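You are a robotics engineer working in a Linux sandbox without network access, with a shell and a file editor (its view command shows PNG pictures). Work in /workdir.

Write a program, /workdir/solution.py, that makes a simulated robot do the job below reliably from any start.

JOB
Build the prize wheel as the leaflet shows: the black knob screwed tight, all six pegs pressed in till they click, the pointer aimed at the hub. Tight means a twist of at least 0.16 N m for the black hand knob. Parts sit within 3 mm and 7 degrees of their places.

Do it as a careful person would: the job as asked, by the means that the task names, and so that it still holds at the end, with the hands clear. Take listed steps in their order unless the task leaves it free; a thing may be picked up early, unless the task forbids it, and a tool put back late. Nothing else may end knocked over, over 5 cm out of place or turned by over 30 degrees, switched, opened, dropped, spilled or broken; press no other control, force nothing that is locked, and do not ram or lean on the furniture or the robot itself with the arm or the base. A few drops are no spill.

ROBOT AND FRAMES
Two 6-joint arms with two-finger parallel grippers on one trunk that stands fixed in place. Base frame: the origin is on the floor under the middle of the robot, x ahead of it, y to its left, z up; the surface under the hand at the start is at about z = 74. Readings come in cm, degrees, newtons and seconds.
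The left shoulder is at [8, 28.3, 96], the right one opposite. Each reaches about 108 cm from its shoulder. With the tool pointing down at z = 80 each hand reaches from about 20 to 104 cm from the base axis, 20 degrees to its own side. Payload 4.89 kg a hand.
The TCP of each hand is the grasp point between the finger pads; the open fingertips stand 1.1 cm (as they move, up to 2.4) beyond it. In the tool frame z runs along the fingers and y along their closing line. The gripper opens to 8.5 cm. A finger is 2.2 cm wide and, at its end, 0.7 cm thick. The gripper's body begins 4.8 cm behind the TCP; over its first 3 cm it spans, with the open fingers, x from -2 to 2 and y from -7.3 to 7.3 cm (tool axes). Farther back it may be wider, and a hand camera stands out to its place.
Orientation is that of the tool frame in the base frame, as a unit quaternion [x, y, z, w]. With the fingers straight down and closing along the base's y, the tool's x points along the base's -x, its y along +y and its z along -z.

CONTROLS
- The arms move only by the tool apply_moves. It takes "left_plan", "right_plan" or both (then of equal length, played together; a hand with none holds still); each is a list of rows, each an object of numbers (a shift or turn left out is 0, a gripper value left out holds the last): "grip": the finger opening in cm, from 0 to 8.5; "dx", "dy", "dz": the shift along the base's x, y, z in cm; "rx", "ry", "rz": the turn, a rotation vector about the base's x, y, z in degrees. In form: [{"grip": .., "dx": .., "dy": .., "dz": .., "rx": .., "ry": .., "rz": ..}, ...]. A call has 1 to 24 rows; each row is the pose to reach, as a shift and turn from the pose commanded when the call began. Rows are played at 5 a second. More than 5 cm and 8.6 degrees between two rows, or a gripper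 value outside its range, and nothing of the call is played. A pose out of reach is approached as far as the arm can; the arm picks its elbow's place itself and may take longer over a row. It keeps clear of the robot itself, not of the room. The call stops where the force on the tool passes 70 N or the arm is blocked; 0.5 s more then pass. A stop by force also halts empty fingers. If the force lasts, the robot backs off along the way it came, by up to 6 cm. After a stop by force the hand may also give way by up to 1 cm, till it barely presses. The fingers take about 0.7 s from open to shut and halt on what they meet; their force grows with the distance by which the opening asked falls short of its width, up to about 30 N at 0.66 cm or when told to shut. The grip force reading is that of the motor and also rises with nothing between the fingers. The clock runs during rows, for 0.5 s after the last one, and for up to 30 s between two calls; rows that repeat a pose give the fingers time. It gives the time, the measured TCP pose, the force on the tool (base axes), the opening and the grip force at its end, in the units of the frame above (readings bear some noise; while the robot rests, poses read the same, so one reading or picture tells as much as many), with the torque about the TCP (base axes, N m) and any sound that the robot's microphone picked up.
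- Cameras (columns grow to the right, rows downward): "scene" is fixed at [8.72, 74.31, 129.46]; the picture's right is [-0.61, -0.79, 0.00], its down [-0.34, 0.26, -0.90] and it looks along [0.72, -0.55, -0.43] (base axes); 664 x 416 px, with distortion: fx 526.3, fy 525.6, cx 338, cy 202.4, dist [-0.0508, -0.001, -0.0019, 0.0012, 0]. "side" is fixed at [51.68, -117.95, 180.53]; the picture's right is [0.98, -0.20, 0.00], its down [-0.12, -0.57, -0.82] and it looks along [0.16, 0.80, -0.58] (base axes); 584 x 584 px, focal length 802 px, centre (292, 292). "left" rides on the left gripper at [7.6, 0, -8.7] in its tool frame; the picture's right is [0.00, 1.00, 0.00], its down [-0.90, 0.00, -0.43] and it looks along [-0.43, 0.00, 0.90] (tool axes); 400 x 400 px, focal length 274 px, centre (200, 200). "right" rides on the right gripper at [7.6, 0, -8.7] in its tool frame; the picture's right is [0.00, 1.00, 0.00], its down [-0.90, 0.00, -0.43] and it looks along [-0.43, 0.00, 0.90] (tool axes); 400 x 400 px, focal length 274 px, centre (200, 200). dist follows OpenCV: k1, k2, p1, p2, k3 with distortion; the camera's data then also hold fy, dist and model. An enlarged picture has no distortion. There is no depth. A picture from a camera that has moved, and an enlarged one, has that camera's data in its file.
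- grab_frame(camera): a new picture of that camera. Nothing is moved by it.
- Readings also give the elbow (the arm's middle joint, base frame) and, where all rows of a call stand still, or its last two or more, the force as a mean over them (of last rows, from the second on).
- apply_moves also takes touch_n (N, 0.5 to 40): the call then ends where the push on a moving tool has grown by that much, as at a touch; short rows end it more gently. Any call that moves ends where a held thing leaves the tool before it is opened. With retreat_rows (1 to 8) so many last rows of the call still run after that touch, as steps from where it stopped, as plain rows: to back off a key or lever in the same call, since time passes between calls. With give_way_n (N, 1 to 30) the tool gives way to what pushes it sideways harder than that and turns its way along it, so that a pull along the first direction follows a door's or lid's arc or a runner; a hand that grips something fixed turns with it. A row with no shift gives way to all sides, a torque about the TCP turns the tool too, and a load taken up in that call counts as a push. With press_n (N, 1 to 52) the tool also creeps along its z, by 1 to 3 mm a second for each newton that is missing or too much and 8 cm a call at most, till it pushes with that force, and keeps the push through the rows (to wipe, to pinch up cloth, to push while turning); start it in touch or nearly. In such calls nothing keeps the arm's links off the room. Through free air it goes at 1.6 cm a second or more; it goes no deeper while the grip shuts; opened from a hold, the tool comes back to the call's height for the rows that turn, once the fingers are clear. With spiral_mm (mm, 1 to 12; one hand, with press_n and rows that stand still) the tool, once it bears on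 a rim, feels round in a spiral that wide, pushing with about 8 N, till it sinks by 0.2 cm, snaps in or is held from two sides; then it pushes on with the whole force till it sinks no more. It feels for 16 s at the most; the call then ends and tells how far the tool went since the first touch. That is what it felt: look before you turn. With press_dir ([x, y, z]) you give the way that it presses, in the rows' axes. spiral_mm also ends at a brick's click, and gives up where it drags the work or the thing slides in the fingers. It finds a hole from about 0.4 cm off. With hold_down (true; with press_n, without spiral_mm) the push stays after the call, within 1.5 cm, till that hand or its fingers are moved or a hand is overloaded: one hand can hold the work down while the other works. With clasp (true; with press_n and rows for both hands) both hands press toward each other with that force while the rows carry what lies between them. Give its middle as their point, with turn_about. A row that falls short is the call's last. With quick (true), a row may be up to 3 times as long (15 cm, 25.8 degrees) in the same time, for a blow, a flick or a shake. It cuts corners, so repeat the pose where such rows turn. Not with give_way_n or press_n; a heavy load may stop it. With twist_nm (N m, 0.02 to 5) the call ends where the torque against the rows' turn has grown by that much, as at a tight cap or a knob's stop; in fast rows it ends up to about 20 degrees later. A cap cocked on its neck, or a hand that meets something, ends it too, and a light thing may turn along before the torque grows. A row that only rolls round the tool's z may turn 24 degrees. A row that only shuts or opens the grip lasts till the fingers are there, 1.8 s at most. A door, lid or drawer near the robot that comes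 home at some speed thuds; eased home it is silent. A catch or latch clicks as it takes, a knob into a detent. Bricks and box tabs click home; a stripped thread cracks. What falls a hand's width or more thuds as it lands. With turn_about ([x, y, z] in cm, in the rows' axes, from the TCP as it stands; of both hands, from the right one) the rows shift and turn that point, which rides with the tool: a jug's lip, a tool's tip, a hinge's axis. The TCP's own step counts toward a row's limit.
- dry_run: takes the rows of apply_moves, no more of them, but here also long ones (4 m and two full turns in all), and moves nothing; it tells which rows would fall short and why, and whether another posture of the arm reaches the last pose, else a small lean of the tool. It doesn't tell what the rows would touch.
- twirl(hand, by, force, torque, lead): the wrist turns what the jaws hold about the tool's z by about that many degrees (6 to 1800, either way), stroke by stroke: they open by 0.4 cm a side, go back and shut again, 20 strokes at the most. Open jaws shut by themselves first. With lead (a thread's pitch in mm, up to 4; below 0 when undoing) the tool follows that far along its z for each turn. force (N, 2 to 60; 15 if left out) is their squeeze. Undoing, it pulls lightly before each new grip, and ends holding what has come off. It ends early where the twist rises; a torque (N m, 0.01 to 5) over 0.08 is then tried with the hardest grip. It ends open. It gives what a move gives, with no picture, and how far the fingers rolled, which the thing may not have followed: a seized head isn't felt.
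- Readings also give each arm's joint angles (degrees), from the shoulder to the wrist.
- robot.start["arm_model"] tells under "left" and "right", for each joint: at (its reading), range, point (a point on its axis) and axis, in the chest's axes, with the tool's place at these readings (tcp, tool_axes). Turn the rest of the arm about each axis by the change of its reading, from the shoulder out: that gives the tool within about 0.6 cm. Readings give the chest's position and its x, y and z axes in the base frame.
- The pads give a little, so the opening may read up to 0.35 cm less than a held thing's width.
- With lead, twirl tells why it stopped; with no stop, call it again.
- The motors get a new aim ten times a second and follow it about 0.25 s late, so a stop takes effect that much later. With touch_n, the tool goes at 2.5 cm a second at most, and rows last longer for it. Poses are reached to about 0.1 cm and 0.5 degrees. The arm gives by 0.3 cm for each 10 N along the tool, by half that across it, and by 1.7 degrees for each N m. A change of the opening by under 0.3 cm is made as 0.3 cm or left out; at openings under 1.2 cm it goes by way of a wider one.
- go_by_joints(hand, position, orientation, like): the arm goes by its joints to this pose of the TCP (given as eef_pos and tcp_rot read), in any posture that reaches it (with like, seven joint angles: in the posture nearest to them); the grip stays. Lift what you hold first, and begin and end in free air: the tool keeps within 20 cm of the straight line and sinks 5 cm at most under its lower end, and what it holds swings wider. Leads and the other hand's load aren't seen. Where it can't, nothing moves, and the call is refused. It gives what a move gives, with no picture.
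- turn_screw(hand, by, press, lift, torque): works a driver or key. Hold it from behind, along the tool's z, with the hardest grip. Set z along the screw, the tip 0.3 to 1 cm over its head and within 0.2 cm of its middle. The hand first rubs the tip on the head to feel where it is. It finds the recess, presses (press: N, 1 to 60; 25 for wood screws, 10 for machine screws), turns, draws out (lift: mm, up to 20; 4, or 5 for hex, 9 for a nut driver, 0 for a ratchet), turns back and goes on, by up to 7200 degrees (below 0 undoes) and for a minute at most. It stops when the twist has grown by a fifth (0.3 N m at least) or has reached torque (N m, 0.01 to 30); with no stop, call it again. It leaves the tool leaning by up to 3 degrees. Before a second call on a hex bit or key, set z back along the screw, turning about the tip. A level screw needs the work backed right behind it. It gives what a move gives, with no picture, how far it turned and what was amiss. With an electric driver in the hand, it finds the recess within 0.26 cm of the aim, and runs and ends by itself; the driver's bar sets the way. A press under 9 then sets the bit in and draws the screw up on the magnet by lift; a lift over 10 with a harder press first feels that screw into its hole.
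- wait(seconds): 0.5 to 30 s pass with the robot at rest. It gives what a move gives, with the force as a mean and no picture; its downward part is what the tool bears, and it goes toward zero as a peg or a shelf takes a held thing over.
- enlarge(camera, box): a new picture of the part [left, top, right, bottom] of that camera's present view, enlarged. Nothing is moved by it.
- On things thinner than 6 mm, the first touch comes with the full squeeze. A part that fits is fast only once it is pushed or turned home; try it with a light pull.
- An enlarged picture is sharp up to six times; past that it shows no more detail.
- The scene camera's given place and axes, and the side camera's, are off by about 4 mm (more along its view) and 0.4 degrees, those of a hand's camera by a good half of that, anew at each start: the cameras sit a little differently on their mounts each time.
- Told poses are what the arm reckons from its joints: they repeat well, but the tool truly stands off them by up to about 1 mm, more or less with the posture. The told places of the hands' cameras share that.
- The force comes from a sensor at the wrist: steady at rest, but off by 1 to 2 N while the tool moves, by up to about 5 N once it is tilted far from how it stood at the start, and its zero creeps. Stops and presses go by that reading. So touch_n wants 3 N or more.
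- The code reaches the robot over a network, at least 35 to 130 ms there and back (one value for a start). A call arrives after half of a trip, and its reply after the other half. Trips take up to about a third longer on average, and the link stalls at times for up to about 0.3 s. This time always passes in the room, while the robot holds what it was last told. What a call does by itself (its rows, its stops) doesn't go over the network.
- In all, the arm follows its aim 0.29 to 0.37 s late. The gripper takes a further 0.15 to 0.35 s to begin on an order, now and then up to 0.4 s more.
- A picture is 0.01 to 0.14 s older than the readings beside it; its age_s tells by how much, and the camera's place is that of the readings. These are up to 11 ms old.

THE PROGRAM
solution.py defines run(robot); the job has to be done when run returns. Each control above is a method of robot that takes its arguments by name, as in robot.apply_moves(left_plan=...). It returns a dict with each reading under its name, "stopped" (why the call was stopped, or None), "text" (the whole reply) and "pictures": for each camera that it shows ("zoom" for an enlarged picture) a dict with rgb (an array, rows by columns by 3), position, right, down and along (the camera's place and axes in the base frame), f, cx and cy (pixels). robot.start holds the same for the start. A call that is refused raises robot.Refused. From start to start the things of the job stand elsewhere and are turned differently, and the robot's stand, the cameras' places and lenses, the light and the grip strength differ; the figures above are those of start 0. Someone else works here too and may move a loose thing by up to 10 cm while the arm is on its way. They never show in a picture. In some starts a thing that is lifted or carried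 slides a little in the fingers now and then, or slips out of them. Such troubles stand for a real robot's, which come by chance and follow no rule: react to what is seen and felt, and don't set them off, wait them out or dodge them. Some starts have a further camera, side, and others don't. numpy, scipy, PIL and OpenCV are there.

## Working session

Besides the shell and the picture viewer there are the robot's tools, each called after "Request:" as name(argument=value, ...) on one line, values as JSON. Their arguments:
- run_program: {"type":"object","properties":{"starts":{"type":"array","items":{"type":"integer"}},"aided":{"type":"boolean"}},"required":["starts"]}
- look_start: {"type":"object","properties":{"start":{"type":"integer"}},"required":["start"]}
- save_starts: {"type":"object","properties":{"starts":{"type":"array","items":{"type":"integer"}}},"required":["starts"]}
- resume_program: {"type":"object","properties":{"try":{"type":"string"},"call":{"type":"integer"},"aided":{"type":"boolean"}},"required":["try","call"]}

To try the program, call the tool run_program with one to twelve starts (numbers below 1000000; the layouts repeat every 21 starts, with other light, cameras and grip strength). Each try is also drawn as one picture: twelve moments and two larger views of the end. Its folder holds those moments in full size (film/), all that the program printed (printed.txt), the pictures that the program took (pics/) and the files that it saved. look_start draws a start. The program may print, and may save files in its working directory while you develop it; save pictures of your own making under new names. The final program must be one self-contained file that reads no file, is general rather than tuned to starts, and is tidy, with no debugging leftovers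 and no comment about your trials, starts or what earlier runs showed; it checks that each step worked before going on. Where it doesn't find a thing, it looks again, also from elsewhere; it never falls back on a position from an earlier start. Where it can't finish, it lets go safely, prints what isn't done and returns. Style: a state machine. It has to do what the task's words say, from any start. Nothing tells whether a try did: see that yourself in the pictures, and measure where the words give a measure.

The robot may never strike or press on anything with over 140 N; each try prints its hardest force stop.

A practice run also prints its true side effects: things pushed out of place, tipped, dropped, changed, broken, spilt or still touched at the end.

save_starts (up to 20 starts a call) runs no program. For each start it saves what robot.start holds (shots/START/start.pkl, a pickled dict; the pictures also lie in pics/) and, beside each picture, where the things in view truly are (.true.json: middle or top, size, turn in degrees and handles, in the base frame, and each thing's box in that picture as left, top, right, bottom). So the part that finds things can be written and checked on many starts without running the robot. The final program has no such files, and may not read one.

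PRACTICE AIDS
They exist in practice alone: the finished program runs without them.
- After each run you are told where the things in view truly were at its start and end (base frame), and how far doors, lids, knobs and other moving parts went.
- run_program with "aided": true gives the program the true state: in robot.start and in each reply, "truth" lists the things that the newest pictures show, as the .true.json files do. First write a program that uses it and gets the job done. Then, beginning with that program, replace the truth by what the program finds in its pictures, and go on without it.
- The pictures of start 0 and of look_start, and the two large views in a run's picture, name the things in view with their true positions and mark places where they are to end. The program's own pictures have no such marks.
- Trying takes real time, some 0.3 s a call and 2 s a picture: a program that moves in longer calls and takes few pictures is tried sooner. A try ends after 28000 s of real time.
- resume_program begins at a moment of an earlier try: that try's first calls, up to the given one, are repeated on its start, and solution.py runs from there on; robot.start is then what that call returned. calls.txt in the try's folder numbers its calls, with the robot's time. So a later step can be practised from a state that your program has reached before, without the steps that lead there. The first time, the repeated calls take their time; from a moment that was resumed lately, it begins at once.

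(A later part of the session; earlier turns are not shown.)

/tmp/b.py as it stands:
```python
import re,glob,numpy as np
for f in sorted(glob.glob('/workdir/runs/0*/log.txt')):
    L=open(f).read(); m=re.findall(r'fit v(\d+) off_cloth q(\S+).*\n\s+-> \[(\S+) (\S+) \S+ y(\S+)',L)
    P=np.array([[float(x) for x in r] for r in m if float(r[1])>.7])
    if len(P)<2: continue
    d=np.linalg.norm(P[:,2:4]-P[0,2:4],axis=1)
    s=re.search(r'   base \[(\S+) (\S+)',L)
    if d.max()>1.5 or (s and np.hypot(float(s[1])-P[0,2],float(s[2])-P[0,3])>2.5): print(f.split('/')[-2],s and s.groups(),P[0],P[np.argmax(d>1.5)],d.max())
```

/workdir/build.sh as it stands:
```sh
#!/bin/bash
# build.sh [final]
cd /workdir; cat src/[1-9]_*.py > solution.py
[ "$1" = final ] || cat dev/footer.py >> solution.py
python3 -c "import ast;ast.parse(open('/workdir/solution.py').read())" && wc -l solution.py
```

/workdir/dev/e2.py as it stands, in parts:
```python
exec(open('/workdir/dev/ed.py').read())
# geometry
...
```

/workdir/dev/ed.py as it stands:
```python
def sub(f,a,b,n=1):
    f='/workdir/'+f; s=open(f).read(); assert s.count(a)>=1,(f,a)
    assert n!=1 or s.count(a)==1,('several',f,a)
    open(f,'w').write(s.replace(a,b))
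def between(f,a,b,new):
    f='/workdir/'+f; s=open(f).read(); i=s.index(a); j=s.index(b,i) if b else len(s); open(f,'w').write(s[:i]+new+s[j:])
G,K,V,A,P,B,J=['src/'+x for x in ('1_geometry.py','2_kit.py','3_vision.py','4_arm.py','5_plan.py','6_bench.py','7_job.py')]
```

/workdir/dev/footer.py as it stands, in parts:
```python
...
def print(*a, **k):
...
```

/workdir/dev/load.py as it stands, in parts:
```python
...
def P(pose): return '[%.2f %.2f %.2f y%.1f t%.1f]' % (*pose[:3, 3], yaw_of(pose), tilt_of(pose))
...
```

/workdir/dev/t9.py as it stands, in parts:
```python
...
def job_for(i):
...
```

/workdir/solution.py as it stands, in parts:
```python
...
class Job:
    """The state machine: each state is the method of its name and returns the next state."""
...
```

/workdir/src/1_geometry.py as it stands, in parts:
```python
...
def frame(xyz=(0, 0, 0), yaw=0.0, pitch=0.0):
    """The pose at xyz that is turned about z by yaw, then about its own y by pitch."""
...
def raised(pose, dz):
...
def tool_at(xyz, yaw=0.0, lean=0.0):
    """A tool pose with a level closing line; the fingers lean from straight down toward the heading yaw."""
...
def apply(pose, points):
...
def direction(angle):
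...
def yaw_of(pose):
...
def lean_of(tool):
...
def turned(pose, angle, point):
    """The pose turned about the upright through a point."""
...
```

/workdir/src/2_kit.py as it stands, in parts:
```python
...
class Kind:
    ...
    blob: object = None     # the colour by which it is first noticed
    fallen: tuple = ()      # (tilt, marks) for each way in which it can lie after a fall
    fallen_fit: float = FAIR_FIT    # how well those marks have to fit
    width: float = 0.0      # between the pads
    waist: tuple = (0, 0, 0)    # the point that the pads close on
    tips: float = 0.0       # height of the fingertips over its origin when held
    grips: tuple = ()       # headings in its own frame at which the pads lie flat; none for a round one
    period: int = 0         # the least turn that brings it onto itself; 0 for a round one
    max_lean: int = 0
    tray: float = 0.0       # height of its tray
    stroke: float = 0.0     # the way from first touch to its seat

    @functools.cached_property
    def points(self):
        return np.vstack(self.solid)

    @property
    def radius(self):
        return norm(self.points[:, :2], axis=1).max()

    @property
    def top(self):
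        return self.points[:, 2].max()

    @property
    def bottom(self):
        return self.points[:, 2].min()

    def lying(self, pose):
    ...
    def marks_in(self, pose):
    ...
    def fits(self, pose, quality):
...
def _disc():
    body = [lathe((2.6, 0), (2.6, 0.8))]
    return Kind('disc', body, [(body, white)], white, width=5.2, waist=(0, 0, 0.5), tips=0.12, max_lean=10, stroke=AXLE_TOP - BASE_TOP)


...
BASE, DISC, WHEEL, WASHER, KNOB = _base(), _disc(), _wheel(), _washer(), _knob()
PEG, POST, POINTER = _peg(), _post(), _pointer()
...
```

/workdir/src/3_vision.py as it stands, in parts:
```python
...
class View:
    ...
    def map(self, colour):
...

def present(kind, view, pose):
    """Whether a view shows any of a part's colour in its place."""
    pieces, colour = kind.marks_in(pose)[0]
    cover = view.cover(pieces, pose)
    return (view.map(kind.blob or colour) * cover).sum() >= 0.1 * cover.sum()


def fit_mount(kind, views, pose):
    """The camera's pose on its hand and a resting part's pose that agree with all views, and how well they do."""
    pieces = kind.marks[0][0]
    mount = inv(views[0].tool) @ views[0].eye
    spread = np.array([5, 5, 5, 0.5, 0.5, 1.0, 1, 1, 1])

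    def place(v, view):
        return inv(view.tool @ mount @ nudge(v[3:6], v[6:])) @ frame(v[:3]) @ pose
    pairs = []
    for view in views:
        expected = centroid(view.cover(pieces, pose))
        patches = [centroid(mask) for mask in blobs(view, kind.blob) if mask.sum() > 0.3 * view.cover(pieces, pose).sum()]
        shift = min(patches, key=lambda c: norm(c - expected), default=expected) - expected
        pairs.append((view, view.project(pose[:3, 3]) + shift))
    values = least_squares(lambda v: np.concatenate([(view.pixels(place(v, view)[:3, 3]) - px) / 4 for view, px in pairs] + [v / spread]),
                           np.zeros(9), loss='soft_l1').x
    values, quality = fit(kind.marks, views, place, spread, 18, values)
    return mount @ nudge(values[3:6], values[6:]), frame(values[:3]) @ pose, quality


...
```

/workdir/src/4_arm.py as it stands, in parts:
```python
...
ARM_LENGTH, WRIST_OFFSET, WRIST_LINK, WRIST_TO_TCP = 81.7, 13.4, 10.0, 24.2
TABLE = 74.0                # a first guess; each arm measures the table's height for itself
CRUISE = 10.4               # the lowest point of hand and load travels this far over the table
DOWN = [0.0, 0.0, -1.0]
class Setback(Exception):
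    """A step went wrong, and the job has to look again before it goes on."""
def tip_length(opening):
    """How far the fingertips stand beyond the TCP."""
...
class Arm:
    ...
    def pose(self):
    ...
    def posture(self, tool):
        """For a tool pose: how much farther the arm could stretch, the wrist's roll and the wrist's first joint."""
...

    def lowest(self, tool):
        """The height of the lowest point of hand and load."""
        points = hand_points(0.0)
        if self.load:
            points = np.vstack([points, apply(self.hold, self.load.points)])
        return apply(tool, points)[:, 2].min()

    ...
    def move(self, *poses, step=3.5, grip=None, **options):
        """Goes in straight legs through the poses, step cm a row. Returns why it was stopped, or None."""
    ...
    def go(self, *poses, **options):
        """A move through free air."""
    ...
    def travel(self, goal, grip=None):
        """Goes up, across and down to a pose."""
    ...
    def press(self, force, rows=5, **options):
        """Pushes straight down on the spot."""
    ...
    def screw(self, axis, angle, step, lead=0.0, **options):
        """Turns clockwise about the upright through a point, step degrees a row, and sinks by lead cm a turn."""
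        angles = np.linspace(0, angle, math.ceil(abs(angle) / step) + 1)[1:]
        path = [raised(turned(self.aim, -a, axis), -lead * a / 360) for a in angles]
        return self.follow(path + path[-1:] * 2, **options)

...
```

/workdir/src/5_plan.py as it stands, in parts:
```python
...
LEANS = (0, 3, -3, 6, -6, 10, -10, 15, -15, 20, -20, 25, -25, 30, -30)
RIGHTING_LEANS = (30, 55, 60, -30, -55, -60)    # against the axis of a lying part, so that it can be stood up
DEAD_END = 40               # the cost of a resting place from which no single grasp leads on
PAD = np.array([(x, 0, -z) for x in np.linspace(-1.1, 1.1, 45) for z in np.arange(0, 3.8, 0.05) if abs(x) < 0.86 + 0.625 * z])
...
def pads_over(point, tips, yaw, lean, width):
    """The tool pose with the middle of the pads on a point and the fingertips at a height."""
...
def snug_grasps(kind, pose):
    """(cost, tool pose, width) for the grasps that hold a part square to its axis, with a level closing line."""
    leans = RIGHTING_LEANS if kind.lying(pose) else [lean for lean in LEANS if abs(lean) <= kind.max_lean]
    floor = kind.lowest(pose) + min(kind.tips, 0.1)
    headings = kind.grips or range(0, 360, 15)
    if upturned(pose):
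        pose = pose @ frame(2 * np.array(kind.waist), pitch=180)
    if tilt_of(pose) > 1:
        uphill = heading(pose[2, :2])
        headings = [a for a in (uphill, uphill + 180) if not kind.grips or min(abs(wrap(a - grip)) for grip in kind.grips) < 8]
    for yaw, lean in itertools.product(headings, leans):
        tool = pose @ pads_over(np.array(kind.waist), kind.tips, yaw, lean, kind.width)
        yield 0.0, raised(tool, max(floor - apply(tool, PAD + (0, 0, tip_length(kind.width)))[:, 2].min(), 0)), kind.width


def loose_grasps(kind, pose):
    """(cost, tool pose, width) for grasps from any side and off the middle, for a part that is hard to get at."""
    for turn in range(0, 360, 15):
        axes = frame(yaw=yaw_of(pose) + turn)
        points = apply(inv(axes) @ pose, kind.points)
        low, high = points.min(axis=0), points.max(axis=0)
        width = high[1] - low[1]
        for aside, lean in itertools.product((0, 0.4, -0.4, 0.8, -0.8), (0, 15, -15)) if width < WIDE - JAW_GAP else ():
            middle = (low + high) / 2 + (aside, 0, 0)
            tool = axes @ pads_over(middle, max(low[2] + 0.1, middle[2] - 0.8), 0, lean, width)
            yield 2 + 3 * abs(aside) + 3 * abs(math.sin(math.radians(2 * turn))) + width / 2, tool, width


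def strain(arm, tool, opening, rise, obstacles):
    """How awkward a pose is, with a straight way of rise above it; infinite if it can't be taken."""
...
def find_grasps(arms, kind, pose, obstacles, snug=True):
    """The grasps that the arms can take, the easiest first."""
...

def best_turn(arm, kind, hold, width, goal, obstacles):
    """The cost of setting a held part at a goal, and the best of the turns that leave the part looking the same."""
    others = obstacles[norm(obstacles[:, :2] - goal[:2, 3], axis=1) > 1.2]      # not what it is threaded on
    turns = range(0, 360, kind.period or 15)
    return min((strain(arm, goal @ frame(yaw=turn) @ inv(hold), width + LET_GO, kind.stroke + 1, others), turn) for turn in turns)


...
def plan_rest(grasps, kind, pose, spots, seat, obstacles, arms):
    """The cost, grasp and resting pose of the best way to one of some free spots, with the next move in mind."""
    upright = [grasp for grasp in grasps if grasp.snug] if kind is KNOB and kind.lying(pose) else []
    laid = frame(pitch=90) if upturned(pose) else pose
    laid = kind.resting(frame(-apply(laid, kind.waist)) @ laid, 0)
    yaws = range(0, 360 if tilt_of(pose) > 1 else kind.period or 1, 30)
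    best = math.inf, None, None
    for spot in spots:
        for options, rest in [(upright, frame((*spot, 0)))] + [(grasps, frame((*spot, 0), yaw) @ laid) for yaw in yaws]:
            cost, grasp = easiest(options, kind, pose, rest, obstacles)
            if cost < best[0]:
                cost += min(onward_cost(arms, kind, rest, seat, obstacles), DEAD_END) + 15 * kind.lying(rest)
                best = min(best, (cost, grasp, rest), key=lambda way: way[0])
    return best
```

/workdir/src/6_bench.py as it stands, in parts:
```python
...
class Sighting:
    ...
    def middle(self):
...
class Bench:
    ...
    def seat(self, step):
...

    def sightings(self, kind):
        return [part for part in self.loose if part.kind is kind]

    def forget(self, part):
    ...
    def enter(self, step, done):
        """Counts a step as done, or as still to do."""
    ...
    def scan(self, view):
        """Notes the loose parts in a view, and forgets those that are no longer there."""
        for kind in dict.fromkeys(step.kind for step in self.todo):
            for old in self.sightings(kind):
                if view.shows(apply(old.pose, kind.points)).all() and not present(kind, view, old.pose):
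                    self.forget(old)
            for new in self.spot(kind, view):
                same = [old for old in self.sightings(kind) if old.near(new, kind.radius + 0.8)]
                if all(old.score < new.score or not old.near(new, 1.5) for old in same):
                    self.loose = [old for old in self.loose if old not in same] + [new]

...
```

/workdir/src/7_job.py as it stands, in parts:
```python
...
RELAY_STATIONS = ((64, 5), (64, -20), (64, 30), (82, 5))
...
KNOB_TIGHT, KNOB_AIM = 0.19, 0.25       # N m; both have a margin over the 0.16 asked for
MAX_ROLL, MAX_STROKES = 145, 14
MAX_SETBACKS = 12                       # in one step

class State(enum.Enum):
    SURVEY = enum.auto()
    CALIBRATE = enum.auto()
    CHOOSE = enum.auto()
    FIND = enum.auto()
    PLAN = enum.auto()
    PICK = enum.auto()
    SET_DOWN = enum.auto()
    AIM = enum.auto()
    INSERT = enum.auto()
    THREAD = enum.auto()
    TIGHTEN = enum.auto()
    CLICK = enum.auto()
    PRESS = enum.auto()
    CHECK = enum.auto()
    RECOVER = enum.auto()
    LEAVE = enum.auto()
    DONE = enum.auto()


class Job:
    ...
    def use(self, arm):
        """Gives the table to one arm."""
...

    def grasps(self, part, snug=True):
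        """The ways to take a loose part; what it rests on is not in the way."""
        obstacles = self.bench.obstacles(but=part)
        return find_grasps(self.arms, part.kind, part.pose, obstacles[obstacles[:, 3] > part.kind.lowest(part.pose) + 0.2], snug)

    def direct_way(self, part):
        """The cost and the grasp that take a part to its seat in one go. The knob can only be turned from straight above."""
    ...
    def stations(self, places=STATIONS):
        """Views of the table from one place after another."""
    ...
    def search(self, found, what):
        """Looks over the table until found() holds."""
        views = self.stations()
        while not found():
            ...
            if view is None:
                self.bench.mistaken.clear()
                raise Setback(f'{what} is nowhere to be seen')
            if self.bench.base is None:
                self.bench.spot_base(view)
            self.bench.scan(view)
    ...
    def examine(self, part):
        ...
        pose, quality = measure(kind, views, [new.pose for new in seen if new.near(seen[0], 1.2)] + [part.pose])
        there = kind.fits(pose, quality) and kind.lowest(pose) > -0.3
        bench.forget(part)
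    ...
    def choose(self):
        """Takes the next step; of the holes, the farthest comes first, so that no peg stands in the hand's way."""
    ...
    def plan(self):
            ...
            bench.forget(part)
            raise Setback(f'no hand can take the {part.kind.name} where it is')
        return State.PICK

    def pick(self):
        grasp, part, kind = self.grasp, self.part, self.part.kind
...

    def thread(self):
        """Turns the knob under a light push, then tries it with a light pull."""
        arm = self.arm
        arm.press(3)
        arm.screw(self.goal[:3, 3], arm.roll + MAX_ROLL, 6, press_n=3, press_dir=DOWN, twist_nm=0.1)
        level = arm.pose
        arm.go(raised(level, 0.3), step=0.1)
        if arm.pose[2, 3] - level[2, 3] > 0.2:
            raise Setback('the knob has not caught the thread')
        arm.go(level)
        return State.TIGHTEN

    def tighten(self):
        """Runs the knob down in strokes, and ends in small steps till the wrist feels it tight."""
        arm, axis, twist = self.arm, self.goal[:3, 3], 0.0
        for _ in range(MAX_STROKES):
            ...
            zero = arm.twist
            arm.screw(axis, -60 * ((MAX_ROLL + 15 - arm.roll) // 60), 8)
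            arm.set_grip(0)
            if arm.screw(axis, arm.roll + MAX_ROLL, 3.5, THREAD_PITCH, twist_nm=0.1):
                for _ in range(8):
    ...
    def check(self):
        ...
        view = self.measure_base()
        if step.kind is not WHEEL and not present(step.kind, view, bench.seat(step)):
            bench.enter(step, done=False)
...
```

```bash
cd /workdir; cat > /tmp/e.py <<'EOF'
exec(open('/workdir/dev/ed.py').read())
# inside check
between(V,"def present(kind","def fit_mount","""def filled(kind, view, pose):
    \"\"\"How much of a part's place has its colour in a view.\"\"\"
    pieces, colour = kind.marks_in(pose)[0]
    cover = view.cover(pieces, pose)
    return (view.map(kind.blob or colour) * cover).sum() / cover.sum() if cover.any() else 1.0


""")
sub(B,"not present(kind, view, old.pose)","filled(kind, view, old.pose) < 0.1")
sub(J,"not present(step.kind, view, bench.seat(step))","filled(step.kind, view, bench.seat(step)) < 0.1")
sub(J,"there = kind.fits(pose, quality) and kind.lowest(pose) > -0.3","there = kind.fits(pose, quality) and kind.lowest(pose) > -0.3 and filled(kind, views[0], pose) > 0.5")
# leans
sub(K,"    max_lean: int = 0\n","    easy_lean: int = 0      # the fingers lean farther than this only where they must\n")
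sub(K,"max_lean=","easy_lean=",0)
sub(P,"""    leans = RIGHTING_LEANS if kind.lying(pose) else [lean for lean in LEANS if abs(lean) <= kind.max_lean]
""","""    leans = RIGHTING_LEANS if kind.lying(pose) else KNOB_LEANS if kind is KNOB else LEANS
""")
sub(P,"""        yield 0.0, raised(tool, max(floor - apply(tool, PAD + (0, 0, tip_length(kind.width)))[:, 2].min(), 0)), kind.width
""","""        tool = raised(tool, max(floor - apply(tool, PAD + (0, 0, tip_length(kind.width)))[:, 2].min(), 0))
        yield 0.0 if leans is RIGHTING_LEANS else 0.4 * max(abs(lean) - kind.easy_lean, 0), tool, kind.width
""")
sub(P,"RIGHTING_LEANS = (","KNOB_LEANS = (0, 30)        # only a good lean leaves room for a stroke, where it is needed at all\nRIGHTING_LEANS = (")
sub(P,"(0, 0.4, -0.4, 0.8, -0.8), (0, 15, -15))","(0, 0.4, -0.4, 0.8, -0.8), (0, 15, -15, 30))")
sub(P,"""def best_turn(""","""def way_out(kind, pose, obstacles):
    \"\"\"The level shift that takes a hemmed-in part into the most room.\"\"\"
    points = apply(pose, kind.points)[:, None, :2]

    def room(shift):
        return (norm(points + shift[:2] - obstacles[:, :2], axis=2) - obstacles[:, 2]).min(initial=9.0)
    return max((3 * direction(a) for a in range(0, 360, 15)), key=lambda shift: room(shift / 3) + room(shift * 2 / 3) + room(shift))


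def best_turn(""")
# leeway
sub(A,"""    @property
    def roll(self):
        return self.posture(self.aim)[1]

""","")
sub(A,"""    def lowest(self, tool):""","""    def leeway(self, axis, way=1):
        \"\"\"How far the tool can still turn about the upright through a point: clockwise, or the other way for -1.\"\"\"
        for angle in range(0, 360, 2):
            spare, roll, _ = self.posture(turned(self.aim, -way * (angle + 2), axis))
            if spare < 0.4 or -way * roll > MAX_ROLL:
                break
        return angle

    def lowest(self, tool):""")
sub(A,"TABLE = 74.0 ","MAX_ROLL = 161\nTABLE = 74.0 ")
sub(J,"MAX_ROLL, MAX_STROKES = 145, 14\n","MAX_STROKES = 36\nRESERVE = 16                            # degrees of each stroke are kept for the last, small steps\n")
between(J,"    def thread(self):","    def tighten(self):",'''    def thread(self):
        """Turns the knob under a light push, then tries it with a light pull."""
        arm, axis = self.arm, self.goal[:3, 3]
        for _ in range(2):
            arm.press(3)
            arm.screw(axis, arm.leeway(axis) - RESERVE, 6, press_n=3, press_dir=DOWN, twist_nm=0.1)
            level = arm.pose
            arm.go(raised(level, 0.3), step=0.1)
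            if arm.pose[2, 3] - level[2, 3] < 0.2:
                arm.go(level)
                return State.TIGHTEN
            arm.screw(axis, -arm.leeway(axis, -1), 8)
        raise Setback('the knob has not caught the thread')

''')
sub(J,"arm.screw(axis, -60 * ((MAX_ROLL + 15 - arm.roll) // 60), 8)","arm.screw(axis, -(arm.leeway(axis, -1) // KNOB.period * KNOB.period), 8)")
sub(J,"if arm.screw(axis, arm.roll + MAX_ROLL, 3.5,","if arm.screw(axis, arm.leeway(axis) - RESERVE, 3.5,")
sub(A,"angles = np.linspace(0, angle, math.ceil(abs(angle) / step) + 1)[1:]","angles = np.linspace(0, angle, max(math.ceil(abs(angle) / step), 1) + 1)[1:]")
# drag
sub(J,"    PICK = enum.auto()\n","    DRAG = enum.auto()\n    PICK = enum.auto()\n")
sub(J,'''    def grasps(self, part, snug=True):
        """The ways to take a loose part; what it rests on is not in the way."""
        obstacles = self.bench.obstacles(but=part)
        return find_grasps(self.arms, part.kind, part.pose, obstacles[obstacles[:, 3] > part.kind.lowest(part.pose) + 0.2], snug)
''','''    def grasps(self, part, snug=True):
        """The ways to take a loose part."""
        return find_grasps(self.arms, part.kind, part.pose, self.bench.around(part), snug)
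''')
sub(B,"""    def sightings(self, kind):""",'''    def around(self, part):
        """The obstacles round a loose part; what it rests on is none."""
        obstacles = self.obstacles(but=part)
        return obstacles[obstacles[:, 3] > part.kind.lowest(part.pose) + 0.2]

    def sightings(self, kind):''')
sub(J,"""        best = math.inf, None, None
        for view in self.stations(RELAY_STATIONS) if grasps else ():
""","""        if not grasps:
            return State.DRAG
        best = math.inf, None, None
        for view in self.stations(RELAY_STATIONS):
""")
sub(J,"raise Setback(f'no hand can take the {part.kind.name} where it is')","raise Setback(f'there is no free place for the {part.kind.name}')")
sub(J,"""    def pick(self):""",'''    def drag(self):
        """Draws a part that the fingers can't get round into the open, under the shut fingertips."""
        part, obstacles = self.part, self.bench.around(self.part)
        top = (*part.middle[:2], apply(part.pose, part.kind.points)[:, 2].max())
        tools = [tool_at(top, yaw, lean) @ frame((0, 0, -tip_length(0))) for yaw in range(0, 360, 30) for lean in (0, 15)]
        cost, arm, tool = min(((strain(arm, tool, 0, 3, obstacles), arm, tool) for arm in self.arms for tool in tools), key=lambda o: o[0])
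        self.bench.forget(part)
        if cost < math.inf:
            self.use(arm).travel(raised(tool, 1.5), grip=0)
            arm.move(raised(tool, -0.3), step=0.25, touch_n=4)
            arm.move(frame(way_out(part.kind, part.pose, obstacles)) @ arm.aim, step=0.25, press_n=4, press_dir=DOWN)
        raise Setback(f'the {part.kind.name} was hemmed in')

    def pick(self):''')
sub(J,"""                self.bench.mistaken.clear()
""","""                self.bench.mistaken.clear()
                self.setbacks += 2
""")
EOF
python3 /tmp/e.py; grep -n "present(\|\.roll" src/*; python3 dev/t9.py | sed 's/peg:[lr]-\?[0-9]*([0-5]) //g'
```

```text
src/3_vision.py:99:        end = np.roll(start, -1)
src/3_vision.py:299:    match = sum(np.roll(share, -120 * k - i) for k, share in enumerate(shares) for i in range(120))
0 4s dis:l0(0) whe:l0(1) was:l20(11) kno:l0(0) pos:r10(3) poi:l15(8)
1 4s dis:l0(0) whe:l0(0) was:r10(5) kno:l0(0) pos:r0(1) poi:r0(3)
2 5s dis:l0(0) whe:l0(0) was:l20(10) kno:l0(0) pos:r6(2) poi:r0(6)
3 4s dis:l0(0) whe:l0(1) was:r10(5) kno:l0(0) pos:r0(1) poi:r0(2)
4 3s dis:l0(0) whe:l0(0) was:r6(3) kno:l0(0) pos:r0(1) poi:r0(3)
5 4s dis:l0(0) whe:l0(0) was:r10(5) kno:l0(0) pos:r0(1) poi:r0(3)
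6 4s dis:l0(0) whe:l0(0) was:r0(1) kno:l0(0) pos:r0(2) poi:r0(2)
7 4s dis:l0(0) whe:l0(0) was:r0(1) kno:r0(0) pos:r0(1) poi:r0(2)
8 4s dis:l0(0) whe:l0(1) was:--174 kno:l0(0) pos:l20(6) poi:l25(13)
9 4s dis:l0(0) whe:l0(1) was:r15(8) kno:l0(0) pos:r0(1) poi:r0(3)
10 4s dis:l0(0) whe:l0(0) was:r6(3) kno:l0(0) pos:l6(2) poi:l15(6)
11 4s dis:l0(0) whe:l0(0) was:--54 kno:l0(0) pos:l20(6) poi:l30(18)
12 4s dis:l0(0) whe:l0(0) was:l20(12) kno:l0(0) pos:l6(3) poi:l15(7)
13 4s dis:l0(0) whe:l0(0) was:r30(18) kno:l0(0) pos:r20(6) poi:--6
14 4s dis:l0(0) whe:l0(0) was:r3(2) kno:l0(0) pos:l20(5) poi:r30(17)
15 4s dis:l0(0) whe:l0(3) was:r0(1) kno:l0(0) pos:r0(1) poi:r0(3)
16 4s dis:l0(0) whe:l0(1) was:l15(10) kno:l0(0) pos:l6(3) poi:l15(7)
17 4s dis:l0(0) whe:l0(0) was:r20(12) kno:l0(0) pos:--14 poi:--8
18 4s dis:l0(0) whe:l0(2) was:r15(8) kno:l0(0) pos:l10(2) poi:l15(6)
19 4s dis:l0(0) whe:l0(2) was:r6(3) kno:l0(0) pos:r0(1) poi:r0(3)
```

```bash
cd /workdir; cat > dev/t25.py <<'EOF'
exec(open('/workdir/dev/t9.py').read().split("if __name__")[0])
from multiprocessing import Pool
def one(a):
    i,dx,dy,dyaw=a
    J=job_for(i); b=J.bench; o=[]; b.base=frame((dx,dy,0))@b.base@frame(yaw=dyaw); ax=b.base[:2,3]
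    while J.choose() is State.FIND:
        k=J.step.kind; W={p:J.direct_way(p) for p in b.sightings(k)}; p=min(W,key=lambda p:W[p][0]); c,g=W[p]
        if g: s='%s%d'%(g.arm.name[0],round(lean_of(g.tool))) if abs(lean_of(g.tool))>k.easy_lean+1 else ''
        else:
            c,g,rest=plan_rest(J.grasps(p) or J.grasps(p,False),k,p.pose,[np.array(s) for s in ((66,5),(66,12),(66,-1))],b.seat(J.step),b.obstacles(but=p),J.arms)
            if c<DEAD_END:
                p.pose=rest; c,g=J.direct_way(p); s='relay-%s%d'%(g.arm.name[0],round(lean_of(g.tool))) if g else 'INCONSISTENT'
            else: s='DEAD'
        if s: o.append('%s:%s'%(k.name[:3],s))
        b.forget(p); b.enter(J.step,True)
    return '%d %s %.0f %s'%(i,ax.round(0),yaw_of(b.base),' '.join(o))
if __name__=='__main__':
    rng=np.random.default_rng(0)
    A=[(i,0,0,0) for i in (8,11,13,14,17)]+[(i,dx,dy,0) for i in (3,9,11,14,17,18,8) for dx,dy in ((4,0),(7,0),(5,-5))]
    with Pool(4) as p: print('\n'.join(p.map(one,A)))
EOF
nproc; time python3 dev/t25.py
```

```text
2
8 [89. 23.] -80 was:relay-l0 poi:l25
11 [90. 23.] -95 was:relay-l0 poi:l30
13 [88. 21.] -93 was:r30 poi:relay-l0
14 [84.  5.] 6 poi:r30
17 [90. 12.] -73 was:r20 pos:relay-l20 poi:relay-l20
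3 [91.  6.] -92 was:r15 kno:r30
3 [94.  6.] -92 was:r25 kno:r30 poi:relay-r-25
3 [92.  1.] -92 was:r15 kno:r30
9 [92.  8.] -95 was:r25 kno:r30
9 [95.  8.] -95 dis:l15 was:r30 kno:l30 poi:relay-r-30
9 [93.  3.] -95 dis:l15 was:r20 kno:r30
11 [94. 23.] -95 was:relay-l0 poi:l30
11 [97. 23.] -95 was:relay-l6 kno:l30 pos:DEAD poi:DEAD
11 [95. 18.] -95 was:relay-l6 kno:l30 pos:DEAD poi:DEAD
14 [88.  5.] 6 was:r10 poi:relay-l25
14 [91.  5.] 6 was:r15 kno:r30 pos:DEAD poi:DEAD
14 [89.  0.] 6 kno:r30 pos:DEAD poi:DEAD
17 [94. 12.] -73 was:r30 kno:l30 pos:DEAD poi:DEAD
17 [97. 12.] -73 was:relay-l10 kno:l30 pos:DEAD poi:DEAD
17 [95.  7.] -73 was:r25 kno:l30 pos:DEAD poi:DEAD
18 [88. 14.] -5 was:l20 poi:l20
18 [91. 14.] -5 was:l20 poi:l25
18 [89.  9.] -5 was:r15 poi:l25
8 [93. 23.] -80 was:relay-l0 poi:l25
8 [96. 23.] -80 was:relay-l3 kno:l30 pos:relay-l-30 poi:DEAD
8 [94. 18.] -80 was:relay-l3 kno:l30 poi:l30
real	1m17.448s
user	2m29.222s
sys	0m0.297s
```

```bash
cd /workdir; cat > dev/t26.py <<'EOF'
exec(open('/workdir/dev/t9.py').read().split("if __name__")[0])
for i,dx,dy in ((11,7,0),(17,4,0),(14,7,0)):
    J=job_for(i); b=J.bench; b.base=frame((dx,dy,0))@b.base
    for _ in range(10):
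        J.choose(); b.loose=[p for p in b.loose if p.kind is not J.step.kind]; b.enter(J.step,True)
    J.choose(); seat=b.seat(J.step); p=b.sightings(POST)[0]; print(i,P(seat),P(p.pose),len(J.grasps(p)))
    obs=b.obstacles(but=p); obs=obs[norm(obs[:,:2]-seat[:2,3],axis=1)>1.2]
    for arm in J.arms:
        for yaw in (0,90,180,270):
            r=[]
            for lean in (15,20,25,30,35):
                T=seat@pads_over(np.array(POST.waist),POST.tips,yaw,lean,2.0); sp=arm.posture(raised(T,2.4))[0]
                r.append('%d:%.1f/%.1f'%(lean,sp,strain(arm,T,2.6,2.4,obs)))
            if sp>0: print('  ',arm.name,'%.0f'%yaw_of(T),r)
EOF
python3 dev/t26.py
```

```text
11 [96.49 11.42 2.00 y-95.0 t0.0] [93.50 -1.30 2.05 y-90.0 t0.0] 7
   left -5 ['15:3.0/inf', '20:5.0/inf', '25:6.8/inf', '30:8.3/inf', '35:9.7/inf']
17 [96.92 1.29 2.00 y-73.0 t0.0] [93.50 -11.30 2.05 y-90.0 t0.0] 14
   left -73 ['15:-3.2/inf', '20:-1.8/inf', '25:-0.6/inf', '30:0.5/inf', '35:1.5/inf']
   left 17 ['15:-2.6/inf', '20:-1.1/inf', '25:0.2/inf', '30:1.4/inf', '35:2.4/inf']
   right 17 ['15:-2.1/inf', '20:-0.1/inf', '25:1.7/inf', '30:3.3/inf', '35:4.7/inf']
14 [102.17 6.47 2.00 y6.0 t0.0] [88.50 -11.30 2.05 y-90.0 t0.0] 40
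   left 6 ['15:-4.5/inf', '20:-2.7/inf', '25:-1.1/inf', '30:0.3/inf', '35:1.5/inf']
```

```bash
cd /workdir; ./build.sh; cat >> solution.py <<'EOF'
_init = Job.__init__
def init(self, robot):
    _init(self, robot)
    global KNOB_LEANS
    if robot.start['left_eef_pos'][0] * 100 % 2 < 1: KNOB_LEANS = (30,); print('FORCED knob lean')
Job.__init__ = init
EOF
```

```text
1737 solution.py
```

Request:
run_program(starts=[34,35,38,32,29,21], aided=true)

```text
start 34: the program ran to its end; ended at 911 s after 439 calls; force stops 0; side effects: none; picture: runs/024_start34/film.png
truly, at the start (base frame, cm): walnut wheel base middle [87.5, 19.0, 77.6], turned -93.0 degrees; white bearing disc middle [69.1, 22.5, 74.4], turned -53.0 degrees; rainbow wheel middle [87.8, 47.2, 75.4], turned -100.0 degrees; thick brass washer middle [93.5, -16.5, 76.3], turned -90.0 degrees; square pointer post middle [93.5, -6.3, 77.3], turned -90.0 degrees; red pointer middle [93.5, -11.7, 76.6], turned -2.0 degrees; white wheel peg middle [76.2, -8.4, 76.2], turned -90.0 degrees; white wheel peg middle [80.8, -8.4, 76.2], turned -90.0 degrees; white wheel peg middle [76.2, -13.0, 76.2], turned -90.0 degrees; white wheel peg middle [80.8, -13.0, 76.2], turned -90.0 degrees; white wheel peg middle [76.2, -17.6, 76.2], turned -90.0 degrees; white wheel peg middle [80.8, -17.6, 76.2], turned -90.0 degrees; black hand knob middle [79.8, -1.2, 75.3], turned 136.0 degrees
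truly, at the end (base frame, cm): walnut wheel base middle [87.3, 19.0, 77.6], turned -99.0 degrees; white bearing disc middle [87.7, 20.9, 76.4], turned -62.0 degrees; rainbow wheel middle [87.7, 20.9, 78.2], turned -100.0 degrees; thick brass washer middle [87.7, 20.9, 79.8], turned -130.0 degrees; square pointer post middle [85.9, 9.8, 77.2], turned -9.0 degrees; red pointer middle [85.9, 10.2, 79.1], turned -99.0 degrees; white wheel peg middle [94.6, 23.4, 78.4], turned -47.0 degrees; white wheel peg middle [86.4, 13.6, 78.4], turned -71.0 degrees; white wheel peg middle [93.4, 16.1, 78.4], turned -71.0 degrees; white wheel peg middle [88.9, 28.2, 78.4], turned -69.0 degrees; white wheel peg middle [80.7, 18.3, 78.4], turned -70.0 degrees; white wheel peg middle [82.0, 25.6, 78.4], turned -54.0 degrees; black hand knob middle [87.6, 20.9, 81.5], turned 149.0 degrees; gold ball finial middle [73.5, 62.0, 75.1], turned -90.0 degrees
#0 FORCED knob lean
#439 the prize wheel is built

start 35: the program ran to its end; ended at 1023 s after 466 calls; force stops 0; side effects: none; picture: runs/024_start35/film.png
truly, at the start (base frame, cm): walnut wheel base middle [85.9, 5.5, 77.6], turned 6.0 degrees; white bearing disc middle [84.3, 22.5, 74.4], turned -14.0 degrees; rainbow wheel middle [87.4, 40.6, 75.4], turned 83.0 degrees; thick brass washer middle [89.1, -22.6, 76.3], turned -36.0 degrees; square pointer post middle [88.5, -11.3, 77.3], turned -90.0 degrees; red pointer middle [88.8, -16.8, 76.6], turned 5.0 degrees; white wheel peg middle [71.2, -13.4, 76.2], turned -90.0 degrees; white wheel peg middle [75.8, -13.4, 76.2], turned -90.0 degrees; white wheel peg middle [71.2, -18.0, 76.2], turned -90.0 degrees; white wheel peg middle [75.8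, -18.0, 76.2], turned -90.0 degrees; white wheel peg middle [71.2, -22.6, 76.2], turned -90.0 degrees; white wheel peg middle [75.8, -22.6, 76.2], turned -90.0 degrees; black hand knob middle [65.1, 11.1, 75.3], turned 40.0 degrees
truly, at the end (base frame, cm): walnut wheel base middle [83.6, 3.5, 77.6], turned -2.0 degrees; white bearing disc middle [81.7, 3.6, 76.4], turned -48.0 degrees; rainbow wheel middle [81.7, 3.6, 78.2], turned -3.0 degrees; thick brass washer middle [81.7, 3.6, 79.8], turned -85.0 degrees; square pointer post middle [92.9, 3.2, 77.2], turned -92.0 degrees; red pointer middle [92.5, 3.2, 79.1], turned -2.0 degrees; white wheel peg middle [85.8, 9.8, 78.4], turned -77.0 degrees; white wheel peg middle [89.1, 3.2, 78.4], turned -78.0 degrees; white wheel peg middle [77.7, -2.6, 78.4], turned -94.0 degrees; white wheel peg middle [78.4, 10.2, 78.4], turned -77.0 degrees; white wheel peg middle [85.1, -3.0, 78.4], turned -80.0 degrees; white wheel peg middle [74.4, 4.0, 78.4], turned -63.0 degrees; black hand knob middle [81.7, 3.6, 81.5], turned 4.0 degrees; gold ball finial middle [68.5, 57.0, 75.1], turned -90.0 degrees; gold ball finial middle [68.5, 62.5, 75.1], turned -90.0 degrees; candy chalkboard middle [68.5, 71.3, 78.4], turned -90.0 degrees
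#0 FORCED knob lean
#264 tighten: the knob slipped out of the fingers
#466 the prize wheel is built

start 38: the program ran to its end; ended at 1065 s after 489 calls; force stops 0; side effects: none; picture: runs/024_start38/film.png
truly, at the start (base frame, cm): walnut wheel base middle [90.2, 10.2, 77.6], turned -73.0 degrees; white bearing disc middle [71.2, 22.1, 74.4], turned -177.0 degrees; rainbow wheel middle [88.5, 38.4, 75.4], turned -23.0 degrees; thick brass washer middle [93.5, -21.5, 76.3], turned -90.0 degrees; square pointer post middle [93.5, -11.3, 77.3], turned -90.0 degrees; red pointer middle [93.1, -16.5, 76.6], turned 0.0 degrees; white wheel peg middle [76.2, -13.4, 76.2], turned -90.0 degrees; white wheel peg middle [80.8, -13.4, 76.2], turned -90.0 degrees; white wheel peg middle [76.2, -18.0, 76.2], turned -90.0 degrees; white wheel peg middle [80.8, -18.0, 76.2], turned -90.0 degrees; white wheel peg middle [76.2, -22.6, 76.2], turned -90.0 degrees; white wheel peg middle [80.8, -22.6, 76.2], turned -90.0 degrees; black hand knob middle [69.2, -6.0, 75.3], turned 26.0 degrees
truly, at the end (base frame, cm): walnut wheel base middle [90.1, 10.1, 77.6], turned -76.0 degrees; white bearing disc middle [89.6, 12.0, 76.4], turned 167.0 degrees; rainbow wheel middle [89.6, 12.0, 78.2], turned -79.0 degrees; thick brass washer middle [89.6, 12.0, 79.8], turned -125.0 degrees; square pointer post middle [92.3, 1.1, 77.2], turned -166.0 degrees; red pointer middle [92.2, 1.5, 79.1], turned -76.0 degrees; white wheel peg middle [95.2, 16.8, 78.4], turned -49.0 degrees; white wheel peg middle [91.0, 4.7, 78.4], turned -94.0 degrees; white wheel peg middle [88.2, 19.2, 78.4], turned -63.0 degrees; white wheel peg middle [82.6, 14.4, 78.4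], turned -79.0 degrees; white wheel peg middle [96.6, 9.6, 78.4], turned -79.0 degrees; white wheel peg middle [84.0, 7.1, 78.4], turned -64.0 degrees; black hand knob middle [89.6, 12.0, 81.5], turned 52.0 degrees
#0 FORCED knob lean
#489 the prize wheel is built

start 32: the program ran to its end; ended at 1437 s after 754 calls; force stops 0; side effects: none; picture: runs/024_start32/film.png
truly, at the start (base frame, cm): walnut wheel base middle [90.3, 20.7, 77.6], turned -95.0 degrees; white bearing disc middle [71.7, 25.0, 74.4], turned -13.0 degrees; rainbow wheel middle [91.0, 51.9, 75.4], turned -28.0 degrees; thick brass washer middle [93.5, -11.5, 76.3], turned -90.0 degrees; square pointer post middle [93.5, -1.3, 77.3], turned -90.0 degrees; red pointer middle [93.1, -6.9, 76.6], turned 4.0 degrees; white wheel peg middle [76.2, -3.4, 76.2], turned -90.0 degrees; white wheel peg middle [80.8, -3.4, 76.2], turned -90.0 degrees; white wheel peg middle [76.2, -8.0, 76.2], turned -90.0 degrees; white wheel peg middle [80.8, -8.0, 76.2], turned -90.0 degrees; white wheel peg middle [76.2, -12.6, 76.2], turned -90.0 degrees; white wheel peg middle [80.8, -12.6, 76.2], turned -90.0 degrees; black hand knob middle [69.0, 4.4, 75.3], turned -15.0 degrees
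truly, at the end (base frame, cm): walnut wheel base middle [94.4, 28.1, 77.6], turned -95.0 degrees; white bearing disc middle [94.6, 29.9, 76.4], turned -18.0 degrees; rainbow wheel middle [94.6, 29.9, 78.2], turned -102.0 degrees; thick brass washer middle [94.6, 29.9, 79.8], turned -102.0 degrees; square pointer post middle [93.7, 18.8, 77.2], turned 175.0 degrees; red pointer middle [93.7, 19.2, 79.1], turned -95.0 degrees; white wheel peg middle [100.1, 25.0, 78.5], turned -60.0 degrees; white wheel peg middle [96.1, 37.2, 78.4], turned -72.0 degrees; white wheel peg middle [87.5, 27.6, 78.5], turned -55.0 degrees; white wheel peg middle [89.1, 34.9, 78.4], turned -56.0 degrees; white wheel peg middle [93.1, 22.7, 78.4], turned -103.0 degrees; white wheel peg middle [101.6, 32.2, 78.4], turned -71.0 degrees; black hand knob middle [94.6, 29.9, 81.5], turned 34.0 degrees; gold ball finial middle [73.5, 67.0, 75.1], turned -90.0 degrees
#0 FORCED knob lean
#96 find: the wheel is nowhere to be seen
#489 tighten: the knob slipped out of the fingers
#578 aim: the peg slipped out of the fingers
#754 the prize wheel is built

start 29: the program ran to its end; ended at 1549 s after 811 calls; force stops 0; side effects: none; picture: runs/024_start29/film.png
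truly, at the start (base frame, cm): walnut wheel base middle [89.5, 21.3, 77.6], turned -80.0 degrees; white bearing disc middle [71.4, 18.0, 74.4], turned 125.0 degrees; rainbow wheel middle [84.5, 49.1, 75.4], turned 56.0 degrees; thick brass washer middle [93.1, -14.3, 76.3], turned 127.0 degrees; square pointer post middle [93.5, -1.3, 77.3], turned -90.0 degrees; red pointer middle [93.5, -5.6, 76.6], turned -3.0 degrees; white wheel peg middle [76.2, -3.4, 76.2], turned -90.0 degrees; white wheel peg middle [80.8, -3.4, 76.2], turned -90.0 degrees; white wheel peg middle [76.2, -8.0, 76.2], turned -90.0 degrees; white wheel peg middle [80.8, -8.0, 76.2], turned -90.0 degrees; white wheel peg middle [76.2, -12.6, 76.2], turned -90.0 degrees; white wheel peg middle [80.8, -12.6, 76.2], turned -90.0 degrees; black hand knob middle [84.2, 2.4, 75.3], turned 13.0 degrees
truly, at the end (base frame, cm): walnut wheel base middle [93.9, 24.6, 77.6], turned -113.0 degrees; white bearing disc middle [94.6, 26.3, 76.4], turned 117.0 degrees; rainbow wheel middle [94.7, 26.3, 78.2], turned -111.0 degrees; thick brass washer middle [94.7, 26.3, 79.8], turned 136.0 degrees; square pointer post middle [90.2, 16.0, 77.2], turned -23.0 degrees; red pointer middle [90.4, 16.4, 79.1], turned -113.0 degrees; white wheel peg middle [97.4, 33.2, 78.4], turned -39.0 degrees; white wheel peg middle [102.0, 27.4, 78.4], turned 113.0 degrees; white wheel peg middle [99.3, 20.5, 78.4], turned -68.0 degrees; white wheel peg middle [90.0, 32.1, 78.4], turned -65.0 degrees; white wheel peg middle [91.9, 19.4, 78.4], turned -53.0 degrees; white wheel peg middle [87.3, 25.2, 78.4], turned -67.0 degrees; black hand knob middle [94.6, 26.3, 81.5], turned -49.0 degrees
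#0 FORCED knob lean
#310 tighten: the knob slipped out of the fingers
#453 tighten: the knob slipped out of the fingers
#596 aim: the peg slipped out of the fingers
#811 the prize wheel is built

start 21: the program ran to its end; ended at 903 s after 434 calls; force stops 0; side effects: none; picture: runs/024_start21/film.png
truly, at the start (base frame, cm): walnut wheel base middle [86.4, 18.4, 77.6], turned -108.0 degrees; white bearing disc middle [66.5, 35.2, 74.4], turned 145.0 degrees; rainbow wheel middle [85.4, 54.4, 75.4], turned 4.0 degrees; thick brass washer middle [88.5, -11.5, 76.3], turned -90.0 degrees; square pointer post middle [88.5, -1.3, 77.3], turned -90.0 degrees; red pointer middle [88.1, -6.5, 76.6], turned 0.0 degrees; white wheel peg middle [71.2, -3.4, 76.2], turned -90.0 degrees; white wheel peg middle [75.8, -3.4, 76.2], turned -90.0 degrees; white wheel peg middle [71.2, -8.0, 76.2], turned -90.0 degrees; white wheel peg middle [75.8, -8.0, 76.2], turned -90.0 degrees; white wheel peg middle [71.2, -12.6, 76.2], turned -90.0 degrees; white wheel peg middle [75.8, -12.6, 76.2], turned -90.0 degrees; black hand knob middle [68.5, 12.1, 75.3], turned -141.0 degrees
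truly, at the end (base frame, cm): walnut wheel base middle [86.4, 18.5, 77.6], turned -109.0 degrees; white bearing disc middle [87.0, 20.3, 76.4], turned 141.0 degrees; rainbow wheel middle [87.0, 20.3, 78.2], turned -112.0 degrees; thick brass washer middle [87.0, 20.3, 79.8], turned -52.0 degrees; square pointer post middle [83.4, 9.6, 77.2], turned -19.0 degrees; red pointer middle [83.5, 10.0, 79.1], turned -109.0 degrees; white wheel peg middle [89.8, 27.1, 78.4], turned -51.0 degrees; white wheel peg middle [91.6, 14.5, 78.4], turned -68.0 degrees; white wheel peg middle [84.3, 13.4, 78.4], turned -68.0 degrees; white wheel peg middle [79.7, 19.2, 78.4], turned -68.0 degrees; white wheel peg middle [94.4, 21.3, 78.4], turned -52.0 degrees; white wheel peg middle [82.5, 26.0, 78.4], turned -51.0 degrees; black hand knob middle [87.0, 20.3, 81.5], turned -102.0 degrees; gold ball finial middle [68.5, 67.0, 75.1], turned -90.0 degrees
#95 find: the wheel is nowhere to be seen
#434 the prize wheel is built
```

```bash
cd /workdir; python3 dev/brief.py '024_*' | grep -v "^peg: [lr]#[0-9]* l-\?[0-9]* g0.[345][0-9] <click> \(g0.[012][0-9] \)*snap w[-+][01]$" | cut -c1-220; python3 /tmp/b.py | tail -4
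```

```text
## 024_start21
 (v41 off_cloth 0.63)
disc: l#52 l0 g0.01
whee:
whee: !!find: the wheel is nowhere to be seen <recover>
whee: l#116 l-0 g0.00 w+0
wash:
wash:
wash:
wash: l#155 l19 g-0.03 w+0
knob: l#175 l0 tw 0.15 0.19 0.23 0.25 w+1
post:
post:
post: r#400 l10 g-0.03 w-4
poin: l#422 l15 g-0.03 w-3 !!the prize wheel is built
## 024_start29
 !!FORCED knob lean (v41 off_cloth 0.21) (v41 off_cloth 0.08)
disc: l#53 l3 g0.01
whee: l#73 l2 g-0.01 w-0
wash: r#103 l-0 <set_down>
wash: l#121 l2 g0.01 w-0
knob: l#140 l30 tw 0.03 -0.02 0.0 0.02 -0.04 -0.01 0.03 0.01 -0.09 tw -0.05 -0.02 -0.03 0.0 0.02 0.0 0.02 0.02 -0.08 tw 0.0 0.01 0.01 -0.02 -0.01 0.0 0.03 0.03 -0.1 tw -0.01 -0.01 0.03 0.06 0.05 0.0 0.0 0.04 -0.13 tw -0.
knob: l#325 l30 tw 0.01 0.03 0.01 0.03 0.01 0.06 0.06 0.05 -0.11 tw -0.02 0.0 0.05 -0.03 -0.01 0.01 0.06 0.05 -0.09 tw -0.06 -0.03 -0.05 -0.04 -0.02 0.06 0.0 0.04 -0.06 tw 0.02 0.05 0.03 0.03 0.02 0.04 -0.01 0.01 -0.05 t
knob: l#468 l30 tw -0.18 tw -0.02 -0.06 -0.05 -0.04 -0.06 0.03 -0.01 -0.04 -0.13 tw -0.02 -0.01 -0.05 -0.02 -0.04 -0.03 0.0 -0.04 -0.1 tw -0.04 -0.01 0.0 0.0 0.0 0.0 -0.04 0.0 -0.12 tw -0.01 -0.02 0.02 -0.07 0.0 0.06 -0.
peg: l#593 l14 thud DROP#596 !!aim: the peg slipped out of the fingers <recover>
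peg: r#619 l-0 <set_down>
peg: l#639 l-60 g0.52 <click> g0.18 g-0.02 g-0.52 snap w-2
peg: l#688 l2 g0.70 g0.67 SPIRAL#697 g0.17 <click> g0.11 snap w-1
peg: l#732 l-0 g0.45 <click> g0.13 snap w+3
post: l#774 l19 g0.22 g0.21 g0.21 g0.21 g0.20 g0.20 w+1
poin: l#798 l25 g-0.02 w+1 !!the prize wheel is built
## 024_start32
 !!FORCED knob lean (v41 off_cloth 0.21) (v41 off_cloth 0.20)
disc: l#53 l0 g0.03
whee:
whee: !!find: the wheel is nowhere to be seen <recover>
whee: l#114 l-0 g-0.00 w+0
wash:
wash:
wash:
wash: r#159 l3 <set_down>
wash: l#177 l0 g0.02 w-0
knob: l#196 l30 tw 0.02 0.02 0.01 0.0 -0.04 0.01 0.06 0.03 -0.01 tw 0.01 0.06 -0.03 0.01 0.05 0.0 0.0 0.02 0.0 tw 0.05 -0.02 -0.01 -0.02 -0.03 -0.04 -0.01 -0.05 -0.08 tw 0.01 0.02 0.01 0.02 0.03 0.04 0.05 0.02 -0.03 tw -
knob: (v500 black 0.67) l#502 l30 tw -0.11 tw 0.03 0.0 -0.06 -0.06 0.01 -0.03 -0.02 -0.07 -0.06 tw -0.02 -0.06 -0.03 -0.02 0.0 -0.01 -0.02 -0.07 -0.09 tw -0.04 -0.05 0.0 -0.03 0.02 -0.04 0.06 0.03 -0.1 tw -0.07 -0.07 -0.
peg: l#575 l14 thud DROP#578 !!aim: the peg slipped out of the fingers <recover>
peg: l#674 l-0 g0.71 g0.68 SPIRAL#683 g0.05 <click> g-0.04 snap w-1
peg: l#697 l-0 g0.45 <click> snap w-6
post:
post: l#723 l19 g-0.06 w-7
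poin: l#742 l29 g-0.04 w-7 !!the prize wheel is built
## 024_start34
 !!FORCED knob lean
disc: l#46 l0 g-0.04
whee: l#66 l0 g-0.01 w+0
wash:
wash:
wash: r#98 l29 g-0.03 w+0
knob: l#121 l30 tw -0.03 -0.04 0.01 0.04 0.02 0.04 0.07 0.05 -0.04 -0.09 -0.13 tw 0.04 0.05 0.01 0.09 0.08 0.06 0.13 0.09 -0.06 -0.12 -0.11 tw 0.03 0.06 0.04 0.05 0.07 0.12 0.09 0.08 -0.06 -0.13 -0.15 tw 0.01 0.05 0.02 0
peg: l#362 l9 g0.48 <click> g0.16 snap w-2
post: r#385 l15 g0.03 w-1
poin: r#410 l6 <set_down>
poin: l#427 l-0 g-0.01 w-1 !!the prize wheel is built
## 024_start35
 !!FORCED knob lean
disc: l#50 l0 g0.01
whee: l#70 l-0 g0.02 w-0
wash: r#94 l3 g-0.08 w-1
knob:
knob:
knob: r#151 l29 tw -0.04 -0.04 -0.03 -0.01 -0.02 -0.03 -0.03 -0.07 -0.03 -0.05 -0.05 -0.03 -0.02 -0.01 0.0 -0.02 tw 0.08 0.05 0.07 0.06 0.06 0.1 REACH#248 0.06 0.1 0.02 tw REACH#254 0.05 REACH#255 0.08 REACH#256 0.09 REA
knob: l#282 l30 tw 0.19 0.2 0.26 w+0
post: r#436 l19 (v440 dark 0.63) g-0.02 w-1
poin: r#454 l20 g-0.02 w-1 !!the prize wheel is built
## 024_start38
 !!FORCED knob lean
disc: l#50 l0 g0.03
whee: l#70 l0 g0.02 w+0
wash:
wash:
wash: r#103 l20 g-0.06 w-0
knob: l#126 l29 tw 0.24 0.21 0.19 0.22 0.19 0.18 0.19 0.21 -0.04 tw 0.1 0.15 0.14 0.09 0.15 0.18 0.15 0.19 -0.01 tw 0.21 0.21 0.2 0.19 0.21 0.19 0.18 0.19 -0.02 -0.01 -0.03 tw 0.12 0.18 0.17 0.16 0.16 0.19 0.19 0.2 -0.02
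peg: r#389 l10 g0.45 <click> g0.16 snap w-2
post: r#416 l5 <set_down>
post: l#432 l14 g0.01 w-3
poin: r#459 l-0 <set_down>
poin: l#476 l19 g-0.02 w-3 !!the prize wheel is built
021_start7 ('80.09', '-2.20') [ 40.     1.    80.7    0.92 -96.4 ] [ 40.     1.    80.7    0.92 -96.4 ] 0.08602325267042467
024_start29 ('88.60', '23.94') [ 44.     1.    96.23  29.17 -86.2 ] [315.     1.    95.19  27.74 -99.7 ] 3.439098719141396
024_start32 ('89.47', '23.16') [ 44.     1.    94.36  29.77 -93.1 ] [ 44.     1.    94.36  29.77 -93.1 ] 0.3080584360149912
024_start35 ('83.93', '5.37') [41.    1.   83.98  5.25  6.5 ] [272.     1.    81.75   3.62  -1.8 ] 2.918115830463219
```

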